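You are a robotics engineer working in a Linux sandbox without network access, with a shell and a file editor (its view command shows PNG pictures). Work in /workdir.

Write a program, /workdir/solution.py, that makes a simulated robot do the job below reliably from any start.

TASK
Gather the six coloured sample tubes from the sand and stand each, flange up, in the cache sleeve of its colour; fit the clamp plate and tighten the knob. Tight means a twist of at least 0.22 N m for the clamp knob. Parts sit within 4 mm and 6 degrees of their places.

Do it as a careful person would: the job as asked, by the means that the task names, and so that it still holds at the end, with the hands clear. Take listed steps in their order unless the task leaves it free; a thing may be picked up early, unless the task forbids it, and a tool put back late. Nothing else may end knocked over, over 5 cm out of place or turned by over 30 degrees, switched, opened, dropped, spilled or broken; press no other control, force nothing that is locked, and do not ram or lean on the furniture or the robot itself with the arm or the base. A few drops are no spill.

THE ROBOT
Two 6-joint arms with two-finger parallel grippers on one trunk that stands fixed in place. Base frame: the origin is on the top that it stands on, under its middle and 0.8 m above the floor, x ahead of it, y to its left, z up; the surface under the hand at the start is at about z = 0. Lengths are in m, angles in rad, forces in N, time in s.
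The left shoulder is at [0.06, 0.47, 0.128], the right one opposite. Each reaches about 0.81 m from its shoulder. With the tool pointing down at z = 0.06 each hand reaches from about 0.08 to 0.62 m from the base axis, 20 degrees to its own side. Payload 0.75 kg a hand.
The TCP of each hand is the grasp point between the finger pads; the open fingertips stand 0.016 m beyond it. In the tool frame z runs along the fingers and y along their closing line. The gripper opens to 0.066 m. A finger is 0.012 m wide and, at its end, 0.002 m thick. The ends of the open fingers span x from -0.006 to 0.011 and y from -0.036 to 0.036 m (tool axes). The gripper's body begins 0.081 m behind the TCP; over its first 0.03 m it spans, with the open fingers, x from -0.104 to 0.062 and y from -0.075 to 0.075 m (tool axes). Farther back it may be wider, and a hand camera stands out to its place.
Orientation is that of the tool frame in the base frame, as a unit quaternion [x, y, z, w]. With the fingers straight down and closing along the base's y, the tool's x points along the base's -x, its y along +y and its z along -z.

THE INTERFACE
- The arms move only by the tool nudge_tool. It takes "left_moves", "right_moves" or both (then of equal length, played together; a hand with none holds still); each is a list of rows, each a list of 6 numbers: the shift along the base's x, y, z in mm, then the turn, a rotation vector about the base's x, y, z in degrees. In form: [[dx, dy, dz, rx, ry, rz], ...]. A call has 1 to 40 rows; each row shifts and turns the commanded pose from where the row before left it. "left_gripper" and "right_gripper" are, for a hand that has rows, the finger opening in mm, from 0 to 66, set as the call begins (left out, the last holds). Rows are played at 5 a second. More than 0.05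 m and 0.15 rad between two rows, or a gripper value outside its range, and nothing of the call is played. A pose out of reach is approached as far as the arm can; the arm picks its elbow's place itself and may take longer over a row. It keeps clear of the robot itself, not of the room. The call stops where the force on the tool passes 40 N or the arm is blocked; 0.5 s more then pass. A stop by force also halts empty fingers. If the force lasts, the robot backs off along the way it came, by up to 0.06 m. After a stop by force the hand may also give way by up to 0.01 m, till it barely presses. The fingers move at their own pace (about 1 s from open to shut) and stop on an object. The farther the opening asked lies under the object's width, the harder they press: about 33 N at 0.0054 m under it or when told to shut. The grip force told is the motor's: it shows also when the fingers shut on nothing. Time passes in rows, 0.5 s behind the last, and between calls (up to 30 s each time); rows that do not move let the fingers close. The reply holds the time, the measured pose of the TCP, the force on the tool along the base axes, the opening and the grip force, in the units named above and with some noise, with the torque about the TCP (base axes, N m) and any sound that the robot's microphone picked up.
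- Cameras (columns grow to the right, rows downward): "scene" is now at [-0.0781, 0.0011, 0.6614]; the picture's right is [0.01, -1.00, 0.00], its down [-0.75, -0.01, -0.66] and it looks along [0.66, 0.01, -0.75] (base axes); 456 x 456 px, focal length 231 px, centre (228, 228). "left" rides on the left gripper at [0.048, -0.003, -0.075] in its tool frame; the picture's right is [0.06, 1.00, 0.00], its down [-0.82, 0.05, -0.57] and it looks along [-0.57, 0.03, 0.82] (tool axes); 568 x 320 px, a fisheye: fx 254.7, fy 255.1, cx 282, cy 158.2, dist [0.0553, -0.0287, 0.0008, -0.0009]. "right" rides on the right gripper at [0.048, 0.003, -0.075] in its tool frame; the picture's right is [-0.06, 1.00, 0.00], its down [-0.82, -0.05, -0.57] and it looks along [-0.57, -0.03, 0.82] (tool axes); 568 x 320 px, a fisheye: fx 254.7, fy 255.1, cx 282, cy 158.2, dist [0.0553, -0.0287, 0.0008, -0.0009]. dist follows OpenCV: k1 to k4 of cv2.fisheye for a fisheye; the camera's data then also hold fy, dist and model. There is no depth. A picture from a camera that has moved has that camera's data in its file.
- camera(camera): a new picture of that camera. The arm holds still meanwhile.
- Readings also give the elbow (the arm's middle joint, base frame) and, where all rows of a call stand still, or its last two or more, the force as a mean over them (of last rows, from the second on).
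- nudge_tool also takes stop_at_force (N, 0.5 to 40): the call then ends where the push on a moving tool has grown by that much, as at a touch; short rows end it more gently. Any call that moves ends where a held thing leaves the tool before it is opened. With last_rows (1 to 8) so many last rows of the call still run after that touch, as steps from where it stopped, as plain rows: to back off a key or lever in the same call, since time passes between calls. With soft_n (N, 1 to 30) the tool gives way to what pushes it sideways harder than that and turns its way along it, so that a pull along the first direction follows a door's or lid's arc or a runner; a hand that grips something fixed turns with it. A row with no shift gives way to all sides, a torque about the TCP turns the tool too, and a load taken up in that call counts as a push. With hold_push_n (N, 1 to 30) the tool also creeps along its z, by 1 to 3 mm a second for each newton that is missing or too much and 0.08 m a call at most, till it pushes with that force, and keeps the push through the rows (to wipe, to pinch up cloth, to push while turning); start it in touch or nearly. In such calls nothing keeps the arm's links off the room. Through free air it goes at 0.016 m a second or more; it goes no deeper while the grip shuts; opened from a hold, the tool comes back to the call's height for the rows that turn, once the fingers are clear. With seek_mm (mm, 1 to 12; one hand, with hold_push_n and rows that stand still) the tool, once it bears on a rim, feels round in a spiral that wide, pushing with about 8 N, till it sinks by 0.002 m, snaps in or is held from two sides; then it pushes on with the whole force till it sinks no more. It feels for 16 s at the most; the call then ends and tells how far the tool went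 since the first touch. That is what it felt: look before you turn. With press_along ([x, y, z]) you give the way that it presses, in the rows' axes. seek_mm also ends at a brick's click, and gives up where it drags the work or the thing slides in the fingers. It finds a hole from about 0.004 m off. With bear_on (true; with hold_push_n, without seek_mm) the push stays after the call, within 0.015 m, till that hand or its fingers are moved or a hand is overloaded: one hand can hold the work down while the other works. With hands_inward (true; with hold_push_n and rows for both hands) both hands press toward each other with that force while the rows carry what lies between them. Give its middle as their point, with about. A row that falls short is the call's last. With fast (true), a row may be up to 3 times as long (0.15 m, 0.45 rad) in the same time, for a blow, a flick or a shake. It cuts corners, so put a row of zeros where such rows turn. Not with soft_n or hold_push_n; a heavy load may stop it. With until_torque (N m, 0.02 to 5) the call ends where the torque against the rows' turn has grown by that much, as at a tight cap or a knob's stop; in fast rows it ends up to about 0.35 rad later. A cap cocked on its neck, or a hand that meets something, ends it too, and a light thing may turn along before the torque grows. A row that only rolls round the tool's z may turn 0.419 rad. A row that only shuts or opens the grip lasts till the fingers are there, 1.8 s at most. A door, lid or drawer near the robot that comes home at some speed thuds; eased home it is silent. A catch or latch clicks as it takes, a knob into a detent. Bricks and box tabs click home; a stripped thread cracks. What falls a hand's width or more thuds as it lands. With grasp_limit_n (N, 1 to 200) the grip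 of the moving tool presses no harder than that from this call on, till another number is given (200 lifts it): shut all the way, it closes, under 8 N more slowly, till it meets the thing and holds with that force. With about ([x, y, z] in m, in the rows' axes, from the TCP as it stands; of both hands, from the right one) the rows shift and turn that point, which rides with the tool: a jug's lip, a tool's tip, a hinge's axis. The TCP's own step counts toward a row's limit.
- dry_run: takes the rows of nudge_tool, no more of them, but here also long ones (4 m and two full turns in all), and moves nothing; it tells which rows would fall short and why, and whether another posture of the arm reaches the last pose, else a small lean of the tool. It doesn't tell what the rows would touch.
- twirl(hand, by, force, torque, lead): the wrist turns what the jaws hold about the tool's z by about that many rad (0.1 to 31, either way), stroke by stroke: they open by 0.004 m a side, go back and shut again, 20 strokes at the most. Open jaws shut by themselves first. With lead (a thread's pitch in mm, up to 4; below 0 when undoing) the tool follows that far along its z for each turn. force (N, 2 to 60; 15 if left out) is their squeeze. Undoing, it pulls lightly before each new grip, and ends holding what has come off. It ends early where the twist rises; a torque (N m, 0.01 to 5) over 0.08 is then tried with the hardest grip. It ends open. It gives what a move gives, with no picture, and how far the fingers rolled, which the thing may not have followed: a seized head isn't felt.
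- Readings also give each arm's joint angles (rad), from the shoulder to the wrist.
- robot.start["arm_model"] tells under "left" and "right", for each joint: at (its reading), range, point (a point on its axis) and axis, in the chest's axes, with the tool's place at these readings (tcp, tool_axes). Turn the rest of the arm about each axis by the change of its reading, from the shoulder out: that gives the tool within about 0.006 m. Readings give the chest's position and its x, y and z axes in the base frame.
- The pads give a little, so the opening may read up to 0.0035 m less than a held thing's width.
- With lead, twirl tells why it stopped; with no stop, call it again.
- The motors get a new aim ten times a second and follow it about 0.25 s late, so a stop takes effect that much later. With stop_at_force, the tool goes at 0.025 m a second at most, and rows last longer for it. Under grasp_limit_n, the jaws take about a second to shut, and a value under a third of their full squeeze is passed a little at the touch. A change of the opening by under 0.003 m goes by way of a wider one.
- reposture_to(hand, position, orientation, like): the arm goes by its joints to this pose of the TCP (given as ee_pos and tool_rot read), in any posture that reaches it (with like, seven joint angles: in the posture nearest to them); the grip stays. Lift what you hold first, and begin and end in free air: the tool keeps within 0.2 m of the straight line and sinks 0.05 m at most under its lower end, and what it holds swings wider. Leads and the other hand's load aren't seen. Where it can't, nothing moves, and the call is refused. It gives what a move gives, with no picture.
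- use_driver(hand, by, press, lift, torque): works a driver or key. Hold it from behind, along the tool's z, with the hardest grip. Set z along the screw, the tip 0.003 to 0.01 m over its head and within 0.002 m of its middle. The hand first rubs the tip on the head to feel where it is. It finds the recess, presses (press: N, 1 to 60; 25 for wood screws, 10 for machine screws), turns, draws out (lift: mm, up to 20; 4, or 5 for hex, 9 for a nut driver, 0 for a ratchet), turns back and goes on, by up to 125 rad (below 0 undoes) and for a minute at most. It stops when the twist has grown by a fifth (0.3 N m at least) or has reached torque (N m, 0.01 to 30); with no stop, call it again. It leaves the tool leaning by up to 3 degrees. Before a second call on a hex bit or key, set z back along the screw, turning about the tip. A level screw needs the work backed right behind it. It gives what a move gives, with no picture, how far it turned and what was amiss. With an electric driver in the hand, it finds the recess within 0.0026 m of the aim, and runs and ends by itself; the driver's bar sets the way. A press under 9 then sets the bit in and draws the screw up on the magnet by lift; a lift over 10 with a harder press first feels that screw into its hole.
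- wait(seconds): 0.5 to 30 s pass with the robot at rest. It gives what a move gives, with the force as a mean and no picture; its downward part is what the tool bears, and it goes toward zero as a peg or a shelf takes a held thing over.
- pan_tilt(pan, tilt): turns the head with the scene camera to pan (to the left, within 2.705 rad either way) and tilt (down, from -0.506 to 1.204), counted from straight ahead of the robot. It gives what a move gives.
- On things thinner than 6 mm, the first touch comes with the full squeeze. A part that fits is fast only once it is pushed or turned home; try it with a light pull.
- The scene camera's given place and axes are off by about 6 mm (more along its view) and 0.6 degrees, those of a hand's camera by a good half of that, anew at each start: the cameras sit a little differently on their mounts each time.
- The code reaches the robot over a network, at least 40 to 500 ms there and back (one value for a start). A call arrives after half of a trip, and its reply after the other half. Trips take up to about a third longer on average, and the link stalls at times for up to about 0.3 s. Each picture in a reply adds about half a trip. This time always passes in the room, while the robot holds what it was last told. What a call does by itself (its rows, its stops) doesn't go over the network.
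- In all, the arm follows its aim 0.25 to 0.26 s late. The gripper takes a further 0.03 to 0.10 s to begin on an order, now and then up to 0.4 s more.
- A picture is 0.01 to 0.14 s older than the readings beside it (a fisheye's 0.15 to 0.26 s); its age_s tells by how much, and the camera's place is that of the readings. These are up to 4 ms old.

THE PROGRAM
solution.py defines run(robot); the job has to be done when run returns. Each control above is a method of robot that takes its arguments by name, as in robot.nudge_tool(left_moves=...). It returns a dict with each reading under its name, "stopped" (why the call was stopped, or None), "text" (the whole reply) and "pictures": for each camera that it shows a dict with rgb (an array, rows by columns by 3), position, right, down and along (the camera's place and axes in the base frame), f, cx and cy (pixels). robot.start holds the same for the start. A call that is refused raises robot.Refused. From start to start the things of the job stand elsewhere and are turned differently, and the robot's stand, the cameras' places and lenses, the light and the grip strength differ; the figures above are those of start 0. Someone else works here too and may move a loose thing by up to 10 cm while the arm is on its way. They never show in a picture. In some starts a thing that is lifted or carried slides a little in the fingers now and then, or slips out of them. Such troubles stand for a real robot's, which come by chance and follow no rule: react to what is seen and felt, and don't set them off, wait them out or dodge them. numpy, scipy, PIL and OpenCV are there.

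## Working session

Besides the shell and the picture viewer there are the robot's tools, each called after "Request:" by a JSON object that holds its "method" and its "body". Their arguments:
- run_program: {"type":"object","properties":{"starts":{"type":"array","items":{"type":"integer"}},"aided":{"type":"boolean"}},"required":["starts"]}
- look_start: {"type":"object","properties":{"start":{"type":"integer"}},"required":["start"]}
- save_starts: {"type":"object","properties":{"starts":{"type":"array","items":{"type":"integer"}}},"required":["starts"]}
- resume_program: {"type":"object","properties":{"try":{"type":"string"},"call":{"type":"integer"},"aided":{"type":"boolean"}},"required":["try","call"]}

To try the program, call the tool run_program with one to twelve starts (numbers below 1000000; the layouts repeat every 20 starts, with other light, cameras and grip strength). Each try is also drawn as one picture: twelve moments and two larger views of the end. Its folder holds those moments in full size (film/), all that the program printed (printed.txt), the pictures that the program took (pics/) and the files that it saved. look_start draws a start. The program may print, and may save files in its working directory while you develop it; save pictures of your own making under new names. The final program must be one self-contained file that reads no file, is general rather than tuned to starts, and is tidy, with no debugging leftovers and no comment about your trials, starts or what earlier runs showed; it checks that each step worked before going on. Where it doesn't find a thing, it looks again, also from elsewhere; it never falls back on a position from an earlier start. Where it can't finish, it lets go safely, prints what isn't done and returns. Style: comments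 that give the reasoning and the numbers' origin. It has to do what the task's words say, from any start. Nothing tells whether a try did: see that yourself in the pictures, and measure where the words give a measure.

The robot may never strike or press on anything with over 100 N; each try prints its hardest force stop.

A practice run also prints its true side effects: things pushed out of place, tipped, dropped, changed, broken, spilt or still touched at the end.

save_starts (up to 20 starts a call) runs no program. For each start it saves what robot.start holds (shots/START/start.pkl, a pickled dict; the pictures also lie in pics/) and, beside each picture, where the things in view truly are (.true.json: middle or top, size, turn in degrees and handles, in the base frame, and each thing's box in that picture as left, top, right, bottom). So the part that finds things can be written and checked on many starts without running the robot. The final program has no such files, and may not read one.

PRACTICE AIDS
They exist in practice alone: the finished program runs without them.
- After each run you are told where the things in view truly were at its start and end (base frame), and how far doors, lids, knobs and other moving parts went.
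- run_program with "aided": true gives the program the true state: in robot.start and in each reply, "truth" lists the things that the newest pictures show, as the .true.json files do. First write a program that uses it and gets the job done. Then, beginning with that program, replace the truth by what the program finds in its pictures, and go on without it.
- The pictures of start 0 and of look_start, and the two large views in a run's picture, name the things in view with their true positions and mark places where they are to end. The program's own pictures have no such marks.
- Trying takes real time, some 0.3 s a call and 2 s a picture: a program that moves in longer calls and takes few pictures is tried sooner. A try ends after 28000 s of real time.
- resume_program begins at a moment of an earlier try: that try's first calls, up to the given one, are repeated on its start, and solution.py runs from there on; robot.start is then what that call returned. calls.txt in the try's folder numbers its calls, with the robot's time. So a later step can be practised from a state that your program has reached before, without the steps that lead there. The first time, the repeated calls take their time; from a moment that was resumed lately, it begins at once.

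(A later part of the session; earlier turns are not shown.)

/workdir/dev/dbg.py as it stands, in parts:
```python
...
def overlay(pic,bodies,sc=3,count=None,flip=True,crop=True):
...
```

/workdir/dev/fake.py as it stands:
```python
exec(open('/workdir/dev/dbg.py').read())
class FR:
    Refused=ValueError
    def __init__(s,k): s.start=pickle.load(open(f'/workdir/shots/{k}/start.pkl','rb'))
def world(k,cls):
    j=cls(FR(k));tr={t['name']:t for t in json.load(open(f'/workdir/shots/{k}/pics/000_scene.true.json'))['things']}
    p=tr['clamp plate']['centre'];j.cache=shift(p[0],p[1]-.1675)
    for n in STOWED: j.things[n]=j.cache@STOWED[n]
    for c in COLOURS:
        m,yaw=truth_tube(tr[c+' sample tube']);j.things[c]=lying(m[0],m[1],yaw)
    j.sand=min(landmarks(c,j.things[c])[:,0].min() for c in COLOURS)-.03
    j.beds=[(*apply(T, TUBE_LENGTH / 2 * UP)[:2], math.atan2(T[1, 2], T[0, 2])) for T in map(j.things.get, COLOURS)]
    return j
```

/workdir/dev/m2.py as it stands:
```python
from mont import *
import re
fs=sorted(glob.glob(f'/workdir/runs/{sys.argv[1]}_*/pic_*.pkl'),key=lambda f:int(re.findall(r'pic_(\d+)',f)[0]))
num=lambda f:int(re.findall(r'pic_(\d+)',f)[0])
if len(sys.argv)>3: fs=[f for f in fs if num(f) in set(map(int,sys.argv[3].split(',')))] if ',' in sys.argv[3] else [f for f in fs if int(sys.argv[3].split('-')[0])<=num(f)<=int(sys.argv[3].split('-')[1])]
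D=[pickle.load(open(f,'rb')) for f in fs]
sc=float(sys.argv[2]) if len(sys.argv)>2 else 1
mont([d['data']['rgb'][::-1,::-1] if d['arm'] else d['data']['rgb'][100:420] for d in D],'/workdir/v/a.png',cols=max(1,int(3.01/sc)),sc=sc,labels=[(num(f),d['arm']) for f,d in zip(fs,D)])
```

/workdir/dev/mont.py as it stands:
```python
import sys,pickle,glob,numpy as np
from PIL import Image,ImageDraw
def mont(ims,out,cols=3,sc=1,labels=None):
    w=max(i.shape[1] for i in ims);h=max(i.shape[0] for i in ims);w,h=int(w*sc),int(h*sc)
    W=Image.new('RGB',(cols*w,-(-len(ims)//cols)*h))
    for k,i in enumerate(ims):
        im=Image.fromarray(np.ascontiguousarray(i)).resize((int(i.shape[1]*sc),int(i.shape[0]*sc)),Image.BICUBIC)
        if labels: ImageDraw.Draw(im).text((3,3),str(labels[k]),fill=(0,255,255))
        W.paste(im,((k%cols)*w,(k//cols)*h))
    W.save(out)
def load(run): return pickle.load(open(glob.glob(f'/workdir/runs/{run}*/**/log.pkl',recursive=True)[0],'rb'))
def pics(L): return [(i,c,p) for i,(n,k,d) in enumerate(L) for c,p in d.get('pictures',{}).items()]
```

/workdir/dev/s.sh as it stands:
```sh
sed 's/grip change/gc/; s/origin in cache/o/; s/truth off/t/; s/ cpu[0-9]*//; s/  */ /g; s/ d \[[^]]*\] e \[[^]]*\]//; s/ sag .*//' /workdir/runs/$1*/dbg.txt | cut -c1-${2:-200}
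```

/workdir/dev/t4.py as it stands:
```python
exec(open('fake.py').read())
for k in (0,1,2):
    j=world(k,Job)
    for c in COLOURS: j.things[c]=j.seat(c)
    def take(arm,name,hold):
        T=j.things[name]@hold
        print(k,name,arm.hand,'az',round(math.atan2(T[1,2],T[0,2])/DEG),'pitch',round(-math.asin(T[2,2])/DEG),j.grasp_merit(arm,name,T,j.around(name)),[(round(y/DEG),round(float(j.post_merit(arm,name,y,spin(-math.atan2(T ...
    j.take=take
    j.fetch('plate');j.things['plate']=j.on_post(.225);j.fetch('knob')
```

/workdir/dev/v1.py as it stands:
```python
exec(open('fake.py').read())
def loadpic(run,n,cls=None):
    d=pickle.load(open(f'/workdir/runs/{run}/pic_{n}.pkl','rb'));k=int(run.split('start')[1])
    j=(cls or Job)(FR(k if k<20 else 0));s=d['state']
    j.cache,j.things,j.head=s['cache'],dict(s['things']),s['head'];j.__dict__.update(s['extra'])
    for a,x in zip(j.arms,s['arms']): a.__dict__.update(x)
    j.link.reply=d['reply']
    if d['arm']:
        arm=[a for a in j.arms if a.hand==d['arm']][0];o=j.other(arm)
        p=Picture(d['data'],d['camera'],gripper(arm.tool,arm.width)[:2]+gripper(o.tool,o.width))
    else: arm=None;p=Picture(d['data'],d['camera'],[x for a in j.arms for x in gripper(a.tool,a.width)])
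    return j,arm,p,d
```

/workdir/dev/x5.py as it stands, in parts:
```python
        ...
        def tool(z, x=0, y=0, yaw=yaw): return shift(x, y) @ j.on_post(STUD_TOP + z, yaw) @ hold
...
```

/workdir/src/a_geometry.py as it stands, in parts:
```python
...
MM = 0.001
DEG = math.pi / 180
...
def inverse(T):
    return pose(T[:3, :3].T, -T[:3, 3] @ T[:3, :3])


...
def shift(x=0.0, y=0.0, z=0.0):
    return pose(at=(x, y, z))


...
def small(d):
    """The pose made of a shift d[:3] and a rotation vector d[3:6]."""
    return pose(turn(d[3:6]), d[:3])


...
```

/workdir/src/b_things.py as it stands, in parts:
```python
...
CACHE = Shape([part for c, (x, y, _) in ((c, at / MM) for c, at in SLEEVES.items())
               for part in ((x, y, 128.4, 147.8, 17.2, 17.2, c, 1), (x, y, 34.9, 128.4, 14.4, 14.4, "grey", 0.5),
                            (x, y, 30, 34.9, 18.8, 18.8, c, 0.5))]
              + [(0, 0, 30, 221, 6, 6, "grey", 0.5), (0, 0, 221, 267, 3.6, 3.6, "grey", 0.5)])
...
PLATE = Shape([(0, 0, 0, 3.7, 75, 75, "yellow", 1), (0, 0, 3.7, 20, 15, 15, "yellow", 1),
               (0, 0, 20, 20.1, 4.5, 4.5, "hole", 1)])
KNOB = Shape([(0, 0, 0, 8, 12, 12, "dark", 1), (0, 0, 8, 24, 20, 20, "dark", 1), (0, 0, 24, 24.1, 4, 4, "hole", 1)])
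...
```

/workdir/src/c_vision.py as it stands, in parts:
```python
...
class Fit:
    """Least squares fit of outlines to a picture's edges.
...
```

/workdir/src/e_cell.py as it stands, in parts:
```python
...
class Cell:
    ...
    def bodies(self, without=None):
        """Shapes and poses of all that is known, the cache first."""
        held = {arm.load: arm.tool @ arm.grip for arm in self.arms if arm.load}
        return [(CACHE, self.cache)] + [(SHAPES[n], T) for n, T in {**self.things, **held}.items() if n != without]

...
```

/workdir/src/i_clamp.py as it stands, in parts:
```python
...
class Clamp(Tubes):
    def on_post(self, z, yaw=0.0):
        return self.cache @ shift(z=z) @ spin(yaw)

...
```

```bash
cd /workdir && ls runs/018_start3 | head -50; bash dev/s.sh 018 220 | grep -v follow | tail -70; cd dev && python m2.py 016 1 236-270
```

```text
calls.txt
dbg.txt
film
film.png
log.pkl
pic_268.pkl
pic_335.pkl
pic_340.pkl
pic_345.pkl
pic_350.pkl
pic_355.pkl
pic_360.pkl
pic_365.pkl
pic_370.pkl
pic_375.pkl
pic_380.pkl
pic_385.pkl
pic_390.pkl
pic_395.pkl
pic_400.pkl
pic_405.pkl
pic_410.pkl
pic_415.pkl
pic_420.pkl
pic_425.pkl
pic_430.pkl
pic_435.pkl
pic_440.pkl
pic_445.pkl
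pic_450.pkl
pic_455.pkl
pic_460.pkl
pic_465.pkl
pic_470.pkl
pic_475.pkl
pic_480.pkl
pic_485.pkl
pic_490.pkl
pic_495.pkl
pic_500.pkl
pic_505.pkl
pic_510.pkl
pic_515.pkl
pic_520.pkl
pic_525.pkl
pic_530.pkl
pics
printed.txt
solution.py
state_531.pkl
[463 1410s] jaws left 56.0 -> 56.0 0.1
[465 1414s] K back [456. 11. 262.] tilt 0 yaw 13.0 est [ -0.5 0.5 275.2] [-1. 2.1 -0.6] [-0.01 0.08 -0.03]
[466 1416s] jaws left 0 -> 0.2 18.9
[466 1416s] K shut [456. 11. 262.] tilt 0 yaw 13.0 est [ 0.1 -0.4 272.2] [-0.7 0.7 -2.4] [-0.1 -0.14 -0.01]
[467 1422s] K stroke 27 [456. 11. 262.] tilt 0 yaw 13.0 est [ 1.7 0.6 274.2] [-11.1 7.4 -5.4] [-0.05 -0.11 -0.01]
[468 1424s] jaws left 56.0 -> 55.6 0.1
[470 1428s] K back [456. 11. 262.] tilt 0 yaw 13.0 est [ -0.1 -0.2 272.3] [-0.8 0.3 0.2] [0. 0.04 0.09]
[471 1430s] jaws left 0 -> 0.1 18.5
[471 1430s] K shut [456. 11. 262.] tilt 0 yaw 13.0 est [ -0.2 -1.3 271.3] [-1.8 3.5 -2.1] [-0.06 -0.08 0. ]
[472 1436s] K stroke 28 [456. 11. 262.] tilt 0 yaw 13.0 est [ 2.1 1.3 268.1] [-6.2 3.6 -3.2] [-0.02 -0.09 0.06]
[473 1438s] jaws left 56.0 -> 56.1 0.0
[475 1443s] K back [456. 11. 262.] tilt 0 yaw 13.0 est [ -0.1 -0.3 272.3] [-0.9 5.1 -2.4] [-0.04 0.01 -0.09]
[476 1445s] jaws left 0 -> 0.0 18.9
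[476 1445s] K shut [456. 11. 262.] tilt 0 yaw 13.0 est [ 0.6 -1.2 272.8] [ 2.8 -7.8 4.2] [0.13 0.03 0.05]
[477 1451s] K stroke 29 [456. 11. 262.] tilt 0 yaw 13.0 est [ 2.6 1.5 271.4] [-5.6 4.4 -3.3] [-0.01 -0.02 0.07]
[478 1452s] jaws left 56.0 -> 56.6 0.1
[480 1457s] K back [456. 11. 262.] tilt 0 yaw 13.0 est [ 0.3 -0.8 273. ] [-2.9 6.8 -4.2] [-0.04 -0.01 -0.06]
[481 1459s] jaws left 0 -> 0.0 19.1
[481 1459s] K shut [456. 11. 262.] tilt 0 yaw 13.0 est [ 1.1 -1.5 272.3] [ 4.3 -9.7 4.5] [0.11 0.07 0.02]
[482 1465s] K stroke 30 [456. 11. 262.] tilt 0 yaw 13.0 est [ 1.5 1.5 270.9] [-8.7 5.4 -4.9] [-0.06 -0.06 0.02]
[483 1466s] jaws left 56.0 -> 56.3 0.1
[485 1471s] K back [456. 11. 262.] tilt 0 yaw 13.0 est [ -0.3 0.9 272.5] [-4.5 10.1 -5.1] [-0.05 -0.03 -0.02]
[486 1473s] jaws left 0 -> 0.0 18.5
[486 1473s] K shut [456. 11. 262.] tilt 0 yaw 13.0 est [ 0.4 1. 273.4] [-3.1 6.8 -3.9] [-0.01 -0.12 -0.03]
[487 1479s] K stroke 31 [456. 11. 262.] tilt 0 yaw 13.0 est [ 2.2 1.8 274.8] [-9.7 8. -5.8] [-0.14 -0.09 -0.02]
[488 1481s] jaws left 56.0 -> 56.0 0.0
[490 1485s] K back [456. 11. 262.] tilt 0 yaw 13.0 est [ 0.1 -0.1 276.9] [-5.7 12.3 -5.7] [-0.06 -0.05 -0.05]
[491 1487s] jaws left 0 -> 0.0 16.5
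[491 1487s] K shut [456. 11. 262.] tilt 0 yaw 13.0 est [ 0.8 -2.2 274.4] [ 0.3 -0.2 0. ] [ 0.04 -0.01 0. ]
[492 1493s] K stroke 32 [456. 11. 262.] tilt 0 yaw 13.0 est [ 2. 1.3 273. ] [-10. 8.2 -5.3] [-0.08 -0.05 0.02]
[493 1495s] jaws left 56.0 -> 56.4 0.1
[495 1499s] K back [456. 11. 262.] tilt 0 yaw 13.0 est [ 0.5 -0.6 272.4] [-2.2 3.9 -2.6] [ 0. -0.02 -0.06]
[496 1501s] jaws left 0 -> 0.0 18.1
[496 1501s] K shut [456. 11. 262.] tilt 0 yaw 13.0 est [ -0. -0.2 273.1] [-3. 7.8 -3.9] [-0.02 -0.14 -0.01]
[497 1507s] K stroke 33 [456. 11. 262.] tilt 0 yaw 13.0 est [ 0.2 0.7 271.6] [-8.8 6.7 -5.3] [-0.07 -0.08 0. ]
[498 1508s] jaws left 56.0 -> 56.6 0.0
[500 1513s] K back [456. 11. 262.] tilt 0 yaw 13.0 est [ 0.1 -0.9 273. ] [-2.2 2.3 -0.7] [-0.04 0.05 -0.01]
[501 1515s] jaws left 0 -> 0.0 17.9
[501 1515s] K shut [456. 11. 262.] tilt 0 yaw 13.0 est [ 0.6 -1.4 271.4] [ 4.8 -9.1 4.4] [0.1 0.05 0.06]
[502 1521s] K stroke 34 [456. 11. 262.] tilt 0 yaw 13.0 est [ 0.6 1.4 268.4] [-4.8 3.5 -3.5] [ 0.01 -0.05 0. ]
[503 1522s] jaws left 56.0 -> 55.9 0.1
[505 1527s] K back [456. 11. 262.] tilt 0 yaw 13.0 est [ -0.3 0.1 270.7] [ 0.1 -1. 0.8] [0.04 0.13 0.06]
[506 1529s] jaws left 0 -> 0.1 18.5
[506 1529s] K shut [456. 11. 262.] tilt 0 yaw 13.0 est [ -0.6 1.1 270.3] [-4.9 10.3 -4.4] [-0.01 -0.09 -0.1 ]
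[507 1535s] K stroke 35 [456. 11. 262.] tilt 0 yaw 13.0 est [ 1.2 2. 269.1] [-9.8 6.5 -5.3] [-0.08 -0.11 -0.03]
[508 1537s] jaws left 56.0 -> 56.5 0.0
[510 1542s] K back [456. 11. 262.] tilt 0 yaw 13.0 est [ 0.7 -0.2 269.6] [-0.1 0.9 -1.5] [0.05 0. 0.09]
[511 1543s] jaws left 0 -> 0.1 19.1
[511 1543s] K shut [456. 11. 262.] tilt 0 yaw 13.0 est [ 0.1 -0.1 270.5] [-5.4 9.3 -4.3] [-0.04 -0.12 0. ]
[512 1549s] K stroke 36 [456. 11. 262.] tilt 0 yaw 13.0 est [ -0.2 0.9 270.4] [-9.3 6.6 -5.3] [-0.04 -0.07 0.03]
[513 1551s] jaws left 56.0 -> 56.0 0.0
[515 1556s] K back [456. 11. 262.] tilt 0 yaw 13.0 est [ -0.5 0.3 270. ] [ 0.6 0.2 -0.6] [-0.06 -0.01 -0.07]
[516 1557s] jaws left 0 -> 0.3 18.6
[516 1557s] K shut [456. 11. 262.] tilt 0 yaw 13.0 est [ -0.5 0.3 270. ] [-0.8 1.5 -1.1] [ 0.01 -0.13 -0.07]
[517 1563s] K stroke 37 [456. 11. 262.] tilt 0 yaw 13.0 est [ 1.1 1.9 269.1] [-9.1 6.9 -5.4] [-0.06 -0.1 0.03]
[518 1565s] jaws left 56.0 -> 56.5 0.2
[520 1570s] K back [456. 11. 262.] tilt 0 yaw 14.0 est [ 0.5 1.4 270.2] [-3.7 10.2 -4.2] [-0.12 -0.04 -0.04]
[521 1571s] jaws left 0 -> 0.1 17.8
[521 1571s] K shut [456. 11. 262.] tilt 0 yaw 14.0 est [ 0.1 0.3 271.3] [0. 1.1 0.1] [-0.04 0.03 -0.08]
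[522 1577s] K stroke 38 [456. 11. 262.] tilt 0 yaw 14.0 est [ 0.9 1.4 271.1] [-8.4 6.4 -6. ] [-0.06 -0.12 0.03]
[523 1579s] jaws left 56.0 -> 56.1 0.0
[525 1584s] K back [456. 11. 262.] tilt 0 yaw 14.0 est [ 0. 1.2 272.9] [-4.7 11. -6.1] [-0.1 -0.01 -0.09]
[526 1585s] jaws left 0 -> 0.2 16.4
[526 1585s] K shut [456. 11. 262.] tilt 0 yaw 14.0 est [ 0.1 1.1 273.7] [-4.7 9.4 -5.4] [-0.02 -0.09 -0.06]
[527 1591s] K stroke 39 [456. 11. 262.] tilt 0 yaw 14.0 est [ 2.8 0.3 271.1] [-2.3 0.8 -0.7] [-0.02 -0.05 0.04]
[528 1593s] jaws left 56.0 -> 56.5 0.1
[530 1598s] K back [456. 11. 262.] tilt 0 yaw 14.0 est [ 0.1 -0.7 273. ] [-1.4 3.5 -0.9] [-0.05 0.02 -0.01]
[531 1599s] jaws left 0 -> 0.0 18.6
[531 1599s] K shut [456. 11. 262.] tilt 0 yaw 14.0 est [ 0.3 -1.8 271.6] [-1.9 2.4 -1.8] [ 0.01 -0.05 0.06]
[531 1599s] checkpoint 531 near
```

View /workdir/v/a.png

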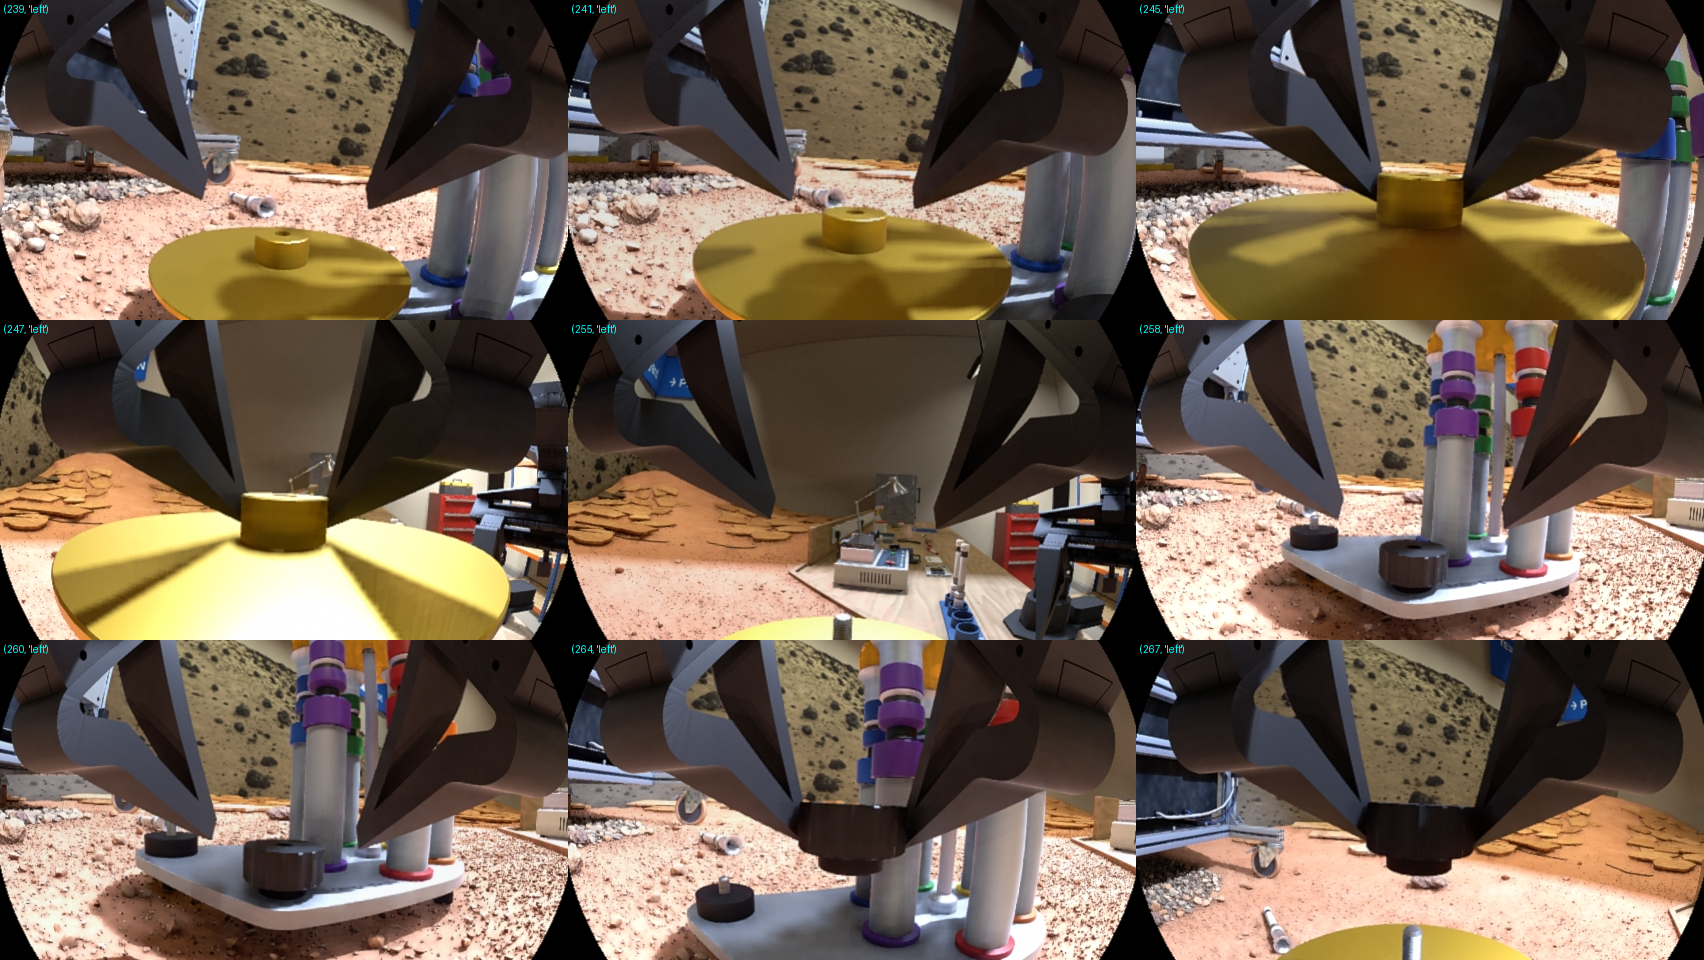

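```bash
cd /workdir && bash dev/s.sh 018 220 | grep -E " K " | head -62; cd dev && python m2.py 018 1 268-360
```

```text
[272 810s] K down 0 [463. 15. 279.] tilt 0 yaw -77.0 est [ 5. 0.2 266.5] [ 3.2 -7.4 4. ] [-0.01 0. 0.11]
[273 814s] K spiral [464. 14. 279.] tilt 0 yaw -77.0 est [ 5.4 -0.4 267.3] [ 2.6 -4.9 3.5] [-0.02 0.09 0.01]
[274 821s] K spiral [461. 15. 274.] tilt 1 yaw -77.0 est [ 3.5 0.7 262.1] [ 0.7 -8.2 6.1] [0.26 0.17 0.15]
[279 831s] K down 1 [457. 16. 279.] tilt 0 yaw -77.0 est [ -1.6 0.7 266.1] [ 0.2 -0.8 2.8] [-0.11 -0.13 -0.04]
[280 835s] K spiral [456. 17. 279.] tilt 1 yaw -77.0 est [ -1.2 2.1 267.9] [ 0.4 -3.1 3.7] [0.03 0.11 0.06]
[281 842s] K spiral [460. 15. 268.] tilt 1 yaw -77.0 est [ 2.1 0.5 256.5] [ 4.3 -8.5 2.4] [-0.11 0.05 -0.06]
[286 852s] K down 2 [459. 11. 279.] tilt 0 yaw -77.0 est [ 1.6 -3.1 267.5] [-2.9 8.4 -3. ] [-0.05 -0.13 -0.03]
[287 857s] K spiral [460. 11. 279.] tilt 0 yaw -77.0 est [ 2.1 -4.3 266.4] [-0.7 0. 0.8] [-0.07 -0.07 0.06]
[288 863s] K spiral [462. 11. 279.] tilt 0 yaw -77.0 est [ 4.1 -4.1 266.8] [-0.5 3. 0.3] [-0.11 -0.06 -0.07]
[290 872s] K spiral [458. 10. 274.] tilt 2 yaw -77.0 est [ 0.9 -3.9 261.6] [-8. 10.7 -5.3] [ 0. -0.05 -0.04]
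[294 882s] K down 3 [459. 17. 279.] tilt 1 yaw -77.0 est [ 1.1 1.9 266.6] [ 1.6 -2.5 2.7] [-0.12 -0.1 -0.06]
[295 886s] K spiral [459. 19. 279.] tilt 1 yaw -77.0 est [ 1.4 4.3 266.8] [-4.8 8.7 -3.6] [-0.04 -0.08 0.02]
[296 892s] K spiral [461. 17. 279.] tilt 1 yaw -77.0 est [ 3.4 1.8 267.2] [ 4.7 -9.6 8.4] [-0.01 0.1 0.12]
[297 901s] K spiral [462. 16. 279.] tilt 1 yaw -77.0 est [ 3.9 0.5 266.9] [-0.6 1.2 0. ] [-0.08 -0.08 -0.09]
[299 912s] K spiral [462. 14. 279.] tilt 1 yaw -78.0 est [ 4.3 -1.6 267.1] [ 5.1 -12.3 8.3] [-0.01 0.06 0.05]
[301 926s] K spiral [457. 10. 273.] tilt 2 yaw -78.0 est [ -0.4 -4.3 261. ] [-3.7 2.8 -2.6] [-0.11 0.06 -0.04]
[306 936s] K down 4 [456. 11. 271.] tilt 1 yaw -77.0 est [ -1.7 -4.1 259.2] [ 6.4 -12.7 4.4] [0.06 0.07 0. ]
[311 946s] K down 5 [463. 16. 279.] tilt 1 yaw -77.0 est [ 5.3 1.7 266.9] [ 5.8 -11.7 6.7] [0.06 0.15 0.05]
[312 951s] K spiral [463. 17. 279.] tilt 1 yaw -77.0 est [ 5. 1.8 267.5] [ 3.7 -5.1 2.8] [-0.03 0.03 -0.13]
[313 957s] K spiral [464. 16. 279.] tilt 1 yaw -77.0 est [ 6.6 1.1 267. ] [ 4.1 -8.4 3.3] [0.07 0.01 0.12]
[314 966s] K spiral [465. 16. 279.] tilt 1 yaw -77.0 est [ 7. 1.1 266.9] [-1.7 2.9 -1.2] [-0.07 0.04 -0.09]
[316 977s] K spiral [467. 15. 279.] tilt 1 yaw -77.0 est [ 8.7 -0. 266.6] [ 5.6 -12.6 6.5] [-0.04 0.13 0.11]
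[318 991s] K spiral [468. 15. 279.] tilt 1 yaw -77.0 est [ 11. 0.2 266.2] [ 3.9 -7.3 4. ] [-0.03 -0.02 0.11]
[325 1004s] K down [459. 15. 279.] tilt 1 yaw -77.0 est [ 0.9 -0.5 266.5] [ 0.5 -4.1 2. ] [-0.16 0.06 -0.06]
[326 1008s] K spiral [459. 16. 279.] tilt 1 yaw -77.0 est [ 1.5 0.9 267.3] [ 2.9 -5.5 2.2] [0.02 0.03 0.02]
[327 1015s] K spiral [459. 16. 279.] tilt 1 yaw -77.0 est [ 1.6 1. 266.5] [-4.2 8. -4.6] [-0.07 -0.1 -0.01]
[328 1024s] K spiral [459. 11. 279.] tilt 1 yaw -77.0 est [ 1.4 -3.5 266.5] [ 2.8 -9.5 4.3] [-0.05 0.04 0.02]
[330 1035s] K spiral [457. 10. 273.] tilt 2 yaw -78.0 est [ -0.3 -4.2 260.5] [ 3. -12.6 5.1] [0.11 0.21 0.07]
[331 1037s] K press [456. 11. 265.] tilt 0 yaw -78.0 est [ -2.1 -5.1 252.3] [ 2.3 -3.4 -1.1] [ 0.12 -0.13 -0.08]
[332 1044s] K stroke 0 [454. 11. 265.] tilt 1 yaw -170.0 est [ -7.1 -5.3 252.2] [-8.2 0.4 -5.7] [-0.32 0.08 0.17]
[335 1050s] K back [456. 11. 264.] tilt 0 yaw -169.0 est [ 0.1 2.2 258.2] [-3. 6.3 -2.6] [-0.08 0.02 -0.03]
[336 1052s] K shut [452. 11. 265.] tilt 1 yaw -169.0 est [ -4.1 -3.5 259.5] [-3.9 7.3 -0.1] [-0.16 -0.11 -0.18]
[337 1058s] K stroke 1 [455. 11. 264.] tilt 0 yaw 98.0 est [ -5.9 -6.8 258.6] [-7.5 0.3 -0.5] [-0.35 -0.02 0.15]
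[340 1064s] K back [456. 11. 264.] tilt 0 yaw 99.0 est [ -0.7 0.3 260.8] [-3.2 8.1 -4.8] [-0.08 -0.06 -0.03]
[341 1065s] K shut [454. 11. 264.] tilt 1 yaw 99.0 est [ -3.1 -3.7 261.9] [-2.3 5.6 0.6] [-0.15 -0.06 -0.05]
[342 1071s] K stroke 2 [456. 11. 264.] tilt 0 yaw 6.0 est [ -5.2 -6.7 262.3] [-7.6 1.3 -0.5] [-0.27 -0.03 0.15]
[345 1077s] K back [456. 11. 264.] tilt 0 yaw 6.0 est [ 0.3 -0.2 262.8] [-1.6 2.7 -1.7] [-0.07 -0.01 -0.1 ]
[346 1079s] K shut [455. 11. 264.] tilt 0 yaw 5.0 est [ -0.8 -3.8 259.2] [ 4.2 -5.6 0.1] [0.14 0.13 0. ]
[347 1085s] K stroke 3 [454. 11. 264.] tilt 1 yaw -87.0 est [ -7.3 -7.3 259.1] [-4.5 -0.9 0.6] [-0.25 -0.01 0.13]
[350 1091s] K back [456. 11. 263.] tilt 0 yaw -82.0 est [ -0.3 0.7 258.4] [-4. 10. -5.3] [-0.1 0. -0.06]
[351 1093s] K shut [454. 11. 264.] tilt 1 yaw -82.0 est [ -2.7 -3.9 260.1] [-3.8 9.4 -1.7] [-0.19 -0.11 -0.08]
[352 1099s] K stroke 4 [455. 11. 263.] tilt 0 yaw -174.0 est [ -6.2 -6.8 258.3] [-6.8 0.1 0.3] [-0.28 -0.07 0.2 ]
[355 1105s] K back [456. 11. 263.] tilt 0 yaw -172.0 est [ -0.6 0.7 260. ] [-1.2 1.3 -0.7] [-0.05 -0.02 -0.03]
[356 1107s] K shut [454. 11. 263.] tilt 0 yaw -173.0 est [ -3.2 -3.3 260.9] [-1.7 4.1 0.6] [-0.27 -0.1 -0.18]
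[357 1113s] K stroke 5 [456. 11. 263.] tilt 0 yaw 95.0 est [ -4.6 -5.6 259.8] [-4.2 -1.5 0.1] [-0.15 0.12 0.08]
[360 1119s] K back [456. 11. 263.] tilt 0 yaw 99.0 est [ 0.5 1. 260.5] [-3.5 5.8 -4.1] [-0.08 -0.11 0. ]
[361 1121s] K shut [453. 12. 263.] tilt 1 yaw 99.0 est [ -3. -3.5 261.6] [-3. 5.7 0.2] [-0.08 -0.14 0.06]
[362 1127s] K stroke 6 [456. 11. 262.] tilt 0 yaw 6.0 est [ -5.4 -7.4 260.7] [-4.7 -0.6 0.1] [-0.23 0.05 0.14]
[365 1133s] K back [456. 11. 262.] tilt 0 yaw 9.0 est [ 0.3 -0.2 262.4] [-4.1 8.4 -4.5] [-0.05 -0.01 -0.06]
[366 1135s] K shut [456. 11. 262.] tilt 0 yaw 8.0 est [ 0.3 -1. 264. ] [ 2. -3.6 2.3] [0.08 0.03 0.01]
[367 1141s] K stroke 7 [456. 11. 262.] tilt 0 yaw 8.0 est [ 2. 0.9 264.5] [-2.5 2.3 0. ] [-0.02 0. 0.02]
[370 1147s] K back [456. 11. 262.] tilt 0 yaw 9.0 est [ 0.7 1.3 264.1] [-3.6 7.2 -4.9] [-0.09 -0.02 -0.07]
[371 1149s] K shut [456. 11. 262.] tilt 0 yaw 9.0 est [ 1.6 0.9 265.1] [-1.7 2.8 -1.9] [ 0.02 -0.05 -0.08]
[372 1155s] K stroke 8 [456. 11. 262.] tilt 0 yaw 9.0 est [ 1.7 1.5 265.3] [-10.2 6.9 -5.4] [-0.11 -0.04 0.04]
[375 1161s] K back [456. 11. 262.] tilt 0 yaw 10.0 est [ -0.1 0.6 268.2] [-5.4 11. -4.7] [-0.13 -0.06 0. ]
[376 1163s] K shut [456. 11. 262.] tilt 0 yaw 10.0 est [ -0.2 1.2 269.3] [-5.8 11.8 -5.6] [-0.14 -0.03 -0.04]
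[377 1169s] K stroke 9 [456. 11. 262.] tilt 0 yaw 10.0 est [ 2.5 1.1 266. ] [-7.7 6.4 -5.2] [-0.08 -0.13 0.01]
[380 1175s] K back [456. 11. 262.] tilt 0 yaw 11.0 est [ -0.3 -0.4 267.4] [-1. 2.8 -0.2] [-0.04 0. -0.02]
[381 1177s] K shut [456. 11. 262.] tilt 0 yaw 11.0 est [ 0.8 -0.7 268.1] [ 1.6 -0.7 1.5] [ 0.06 -0.02 0. ]
[382 1183s] K stroke 10 [456. 11. 262.] tilt 0 yaw 11.0 est [ 2.2 2.2 265.6] [-0.2 0.3 -0.9] [ 0.11 0.07 -0.03]
[385 1190s] K back [456. 11. 262.] tilt 0 yaw 11.0 est [ -0.1 0.3 268. ] [-4.6 9.8 -5.8] [-0.04 -0.03 -0.02]
[386 1191s] K shut [456. 11. 262.] tilt 0 yaw 11.0 est [ -0.2 0.6 268.2] [-4.9 8.3 -5.8] [-0.02 -0.08 -0.01]
```

View /workdir/v/a.png

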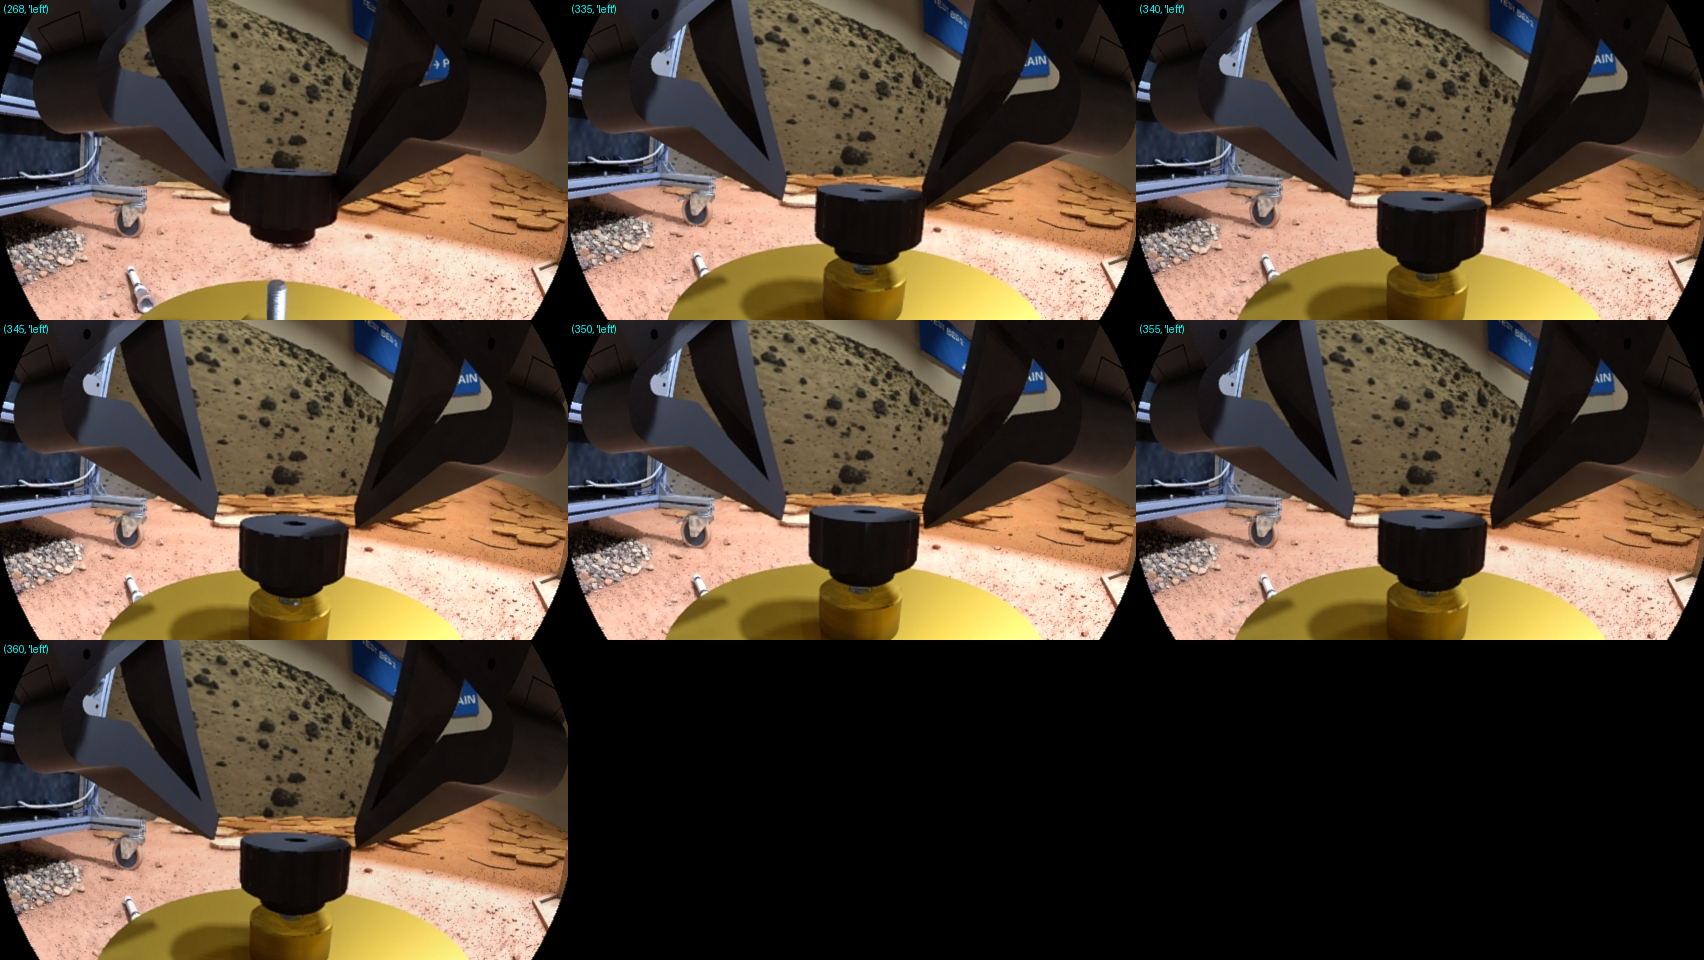

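```bash
cd /workdir/dev && cat > v8.py <<'E'
exec(open('v1.py').read())
ims=[]
for n in (268,335,340,345,350,355,360,365,370,400):
    j,arm,p,d=loadpic('018_start3',n)
    camera=p.camera;plate=j.things['plate']
    knob=arm.tool@arm.grip if n==268 else j.on_post(.252)
    def place(x):
        post=shift(*x[:3])
        return camera@small(np.r_[0,0,0,x[8:11]]),[(KNOB,(np.eye(4) if n==268 else post)@shift(*x[3:6])@knob@small(np.r_[0,0,0,x[6:8],0])),(PLATE,post@plate),(CACHE,post@j.cache)]
    f=Fit(p,place,np.r_[4*MM,4*MM,1*MM,[4*MM]*3,[2*DEG]*2,[.3*DEG]*3],3,(14,8,4,3))
    print(n,np.round(f.share,2),np.round(f.found),'post',(f.x[:3]*1e3).round(1),'knob rel',((inverse(f.bodies[2][1])@f.bodies[0][1])[:3,3]*1e3).round(1),np.degrees(f.x[6:]).round(1),'sd',(np.sqrt(np.diag(f.covariance))[:6]*1e3).round(1),d['truth']['clamp knob']['centre'])
    ims.append(overlay(p,f.bodies,3,3))
mont(ims[:6],'/workdir/v/a.png',cols=2)
E
python v8.py; python t4.py
```

```text
268 [0.75 0.83 0.66] [127.  56.  14.] post [-0.9  0.7 -0.4] knob rel [  1.4  -1.2 287.9] [ 0.1 -0.9  0.1  0.   0.3] sd [1.6 0.6 0.7 0.9 0.5 0.4] [0.458, 0.014, 0.3]
335 [0.79 0.83 0.01] [171.  77.   0.] post [-3.4 -4.4 -0.2] knob rel [  0.8   0.  252.1] [ 0.1 -0.8 -0.   0.   0.3] sd [0.7 0.6 0.4 0.8 0.3 0.3] [0.456, 0.011, 0.264]
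340 [0.84 0.82 0.06] [185.  71.   0.] post [-3.6 -4.3 -0.7] knob rel [  0.8   0.1 251.9] [ 0.1 -1.1 -0.   0.   0.2] sd [0.8 0.6 0.4 0.8 0.3 0.4] [0.456, 0.011, 0.264]
345 [0.84 0.82 0.06] [182.  69.   0.] post [-3.4 -4.1 -0. ] knob rel [  0.8   0.  251.6] [-0.4 -1.   0.   0.   0.3] sd [0.8 0.6 0.4 0.8 0.3 0.4] [0.456, 0.011, 0.264]
350 [0.84 0.83 0.08] [187.  74.   0.] post [-4.  -3.9  0.2] knob rel [  0.5   0.  251.3] [ 0.  -0.5  0.   0.   0.3] sd [0.8 0.6 0.4 0.8 0.2 0.3] [0.456, 0.011, 0.263]
355 [0.82 0.83 0.  ] [179.  70.   0.] post [-3.8 -3.7  0.2] knob rel [  0.6  -0.3 251. ] [-0.4 -1.2  0.   0.   0.3] sd [0.8 0.6 0.4 0.8 0.3 0.3] [0.456, 0.011, 0.263]
360 [0.84 0.83 0.  ] [186.  69.   0.] post [-3.7 -3.3 -0.1] knob rel [  0.7   0.  250.7] [ 0.2 -1.   0.   0.   0.2] sd [0.8 0.6 0.4 0.8 0.3 0.3] [0.456, 0.011, 0.263]
365 [0.85 0.82 0.  ] [178.  62.   0.] post [-3.2 -3.6  0.1] knob rel [  0.3  -0.2 250.2] [-0.1 -0.8 -0.1  0.   0.3] sd [0.9 0.8 0.4 0.9 0.5 0.4] [0.456, 0.011, 0.262]
370 [0.87 0.82 0.  ] [184.  59.   0.] post [-3.  -3.2  0.5] knob rel [  0.3  -0.  250.3] [-0.1 -0.6  0.   0.   0.2] sd [1.1 0.8 0.5 1.  0.5 0.4] [0.456, 0.011, 0.262]
400 [0.87 0.82 0.  ] [179.  54.   0.] post [-2.9 -3.7  0.7] knob rel [  0.3   0.2 250.3] [-0.3 -0.4  0.1  0.   0.2] sd [1.3 0.9 0.5 1.2 0.6 0.4] [0.456, 0.011, 0.262]
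0 plate left az 10 pitch 35 (np.float64(1.211677919984909), 0.048) [(-90, 1.21), (-80, 1.25), (-70, 1.23), (-60, 1.19), (-50, 1.16), (-40, 1.18), (-30, 1.22), (-20, 1.25), (-10, 1.22), (0, 0.77)]
0 knob left az -10 pitch 35 (1.25, 0.058) [(-100, 0.02), (-90, 1.21), (-80, 1.25), (-70, 1.25), (-60, 1.2), (-50, 1.18), (-40, 1.2), (-30, 1.24), (-20, 1.25), (-10, 1.22), (0, 0.81)]
1 plate left az 0 pitch 40 (np.float64(1.2379863108046183), 0.048) [(-90, 1.17), (-80, 1.22), (-70, 1.25), (-60, 1.22), (-50, 1.22), (-40, 1.25), (-30, 1.22), (-20, 1.16)]
1 knob right az -10 pitch 45 (np.float64(1.1445925983907603), 0.058) [(0, 1.18), (10, 1.25), (20, 1.25), (30, 1.25), (40, 1.25), (50, 1.25), (60, 1.25), (70, 1.25), (80, 1.25), (90, 1.25), (100, 1.2), (110, 0.24)]
2 plate left az 0 pitch 35 (np.float64(1.2152640959505852), 0.048) [(-80, 1.17), (-70, 1.22), (-60, 1.2), (-50, 1.19), (-40, 1.21), (-30, 1.21), (-20, 1.03)]
2 knob right az 10 pitch 35 (np.float64(1.1827482731249548), 0.058) [(0, 1.2), (10, 1.25), (20, 1.25), (30, 1.22), (40, 1.19), (50, 1.18), (60, 1.2), (70, 1.25), (80, 1.25), (90, 1.24), (100, 1.16)]
```

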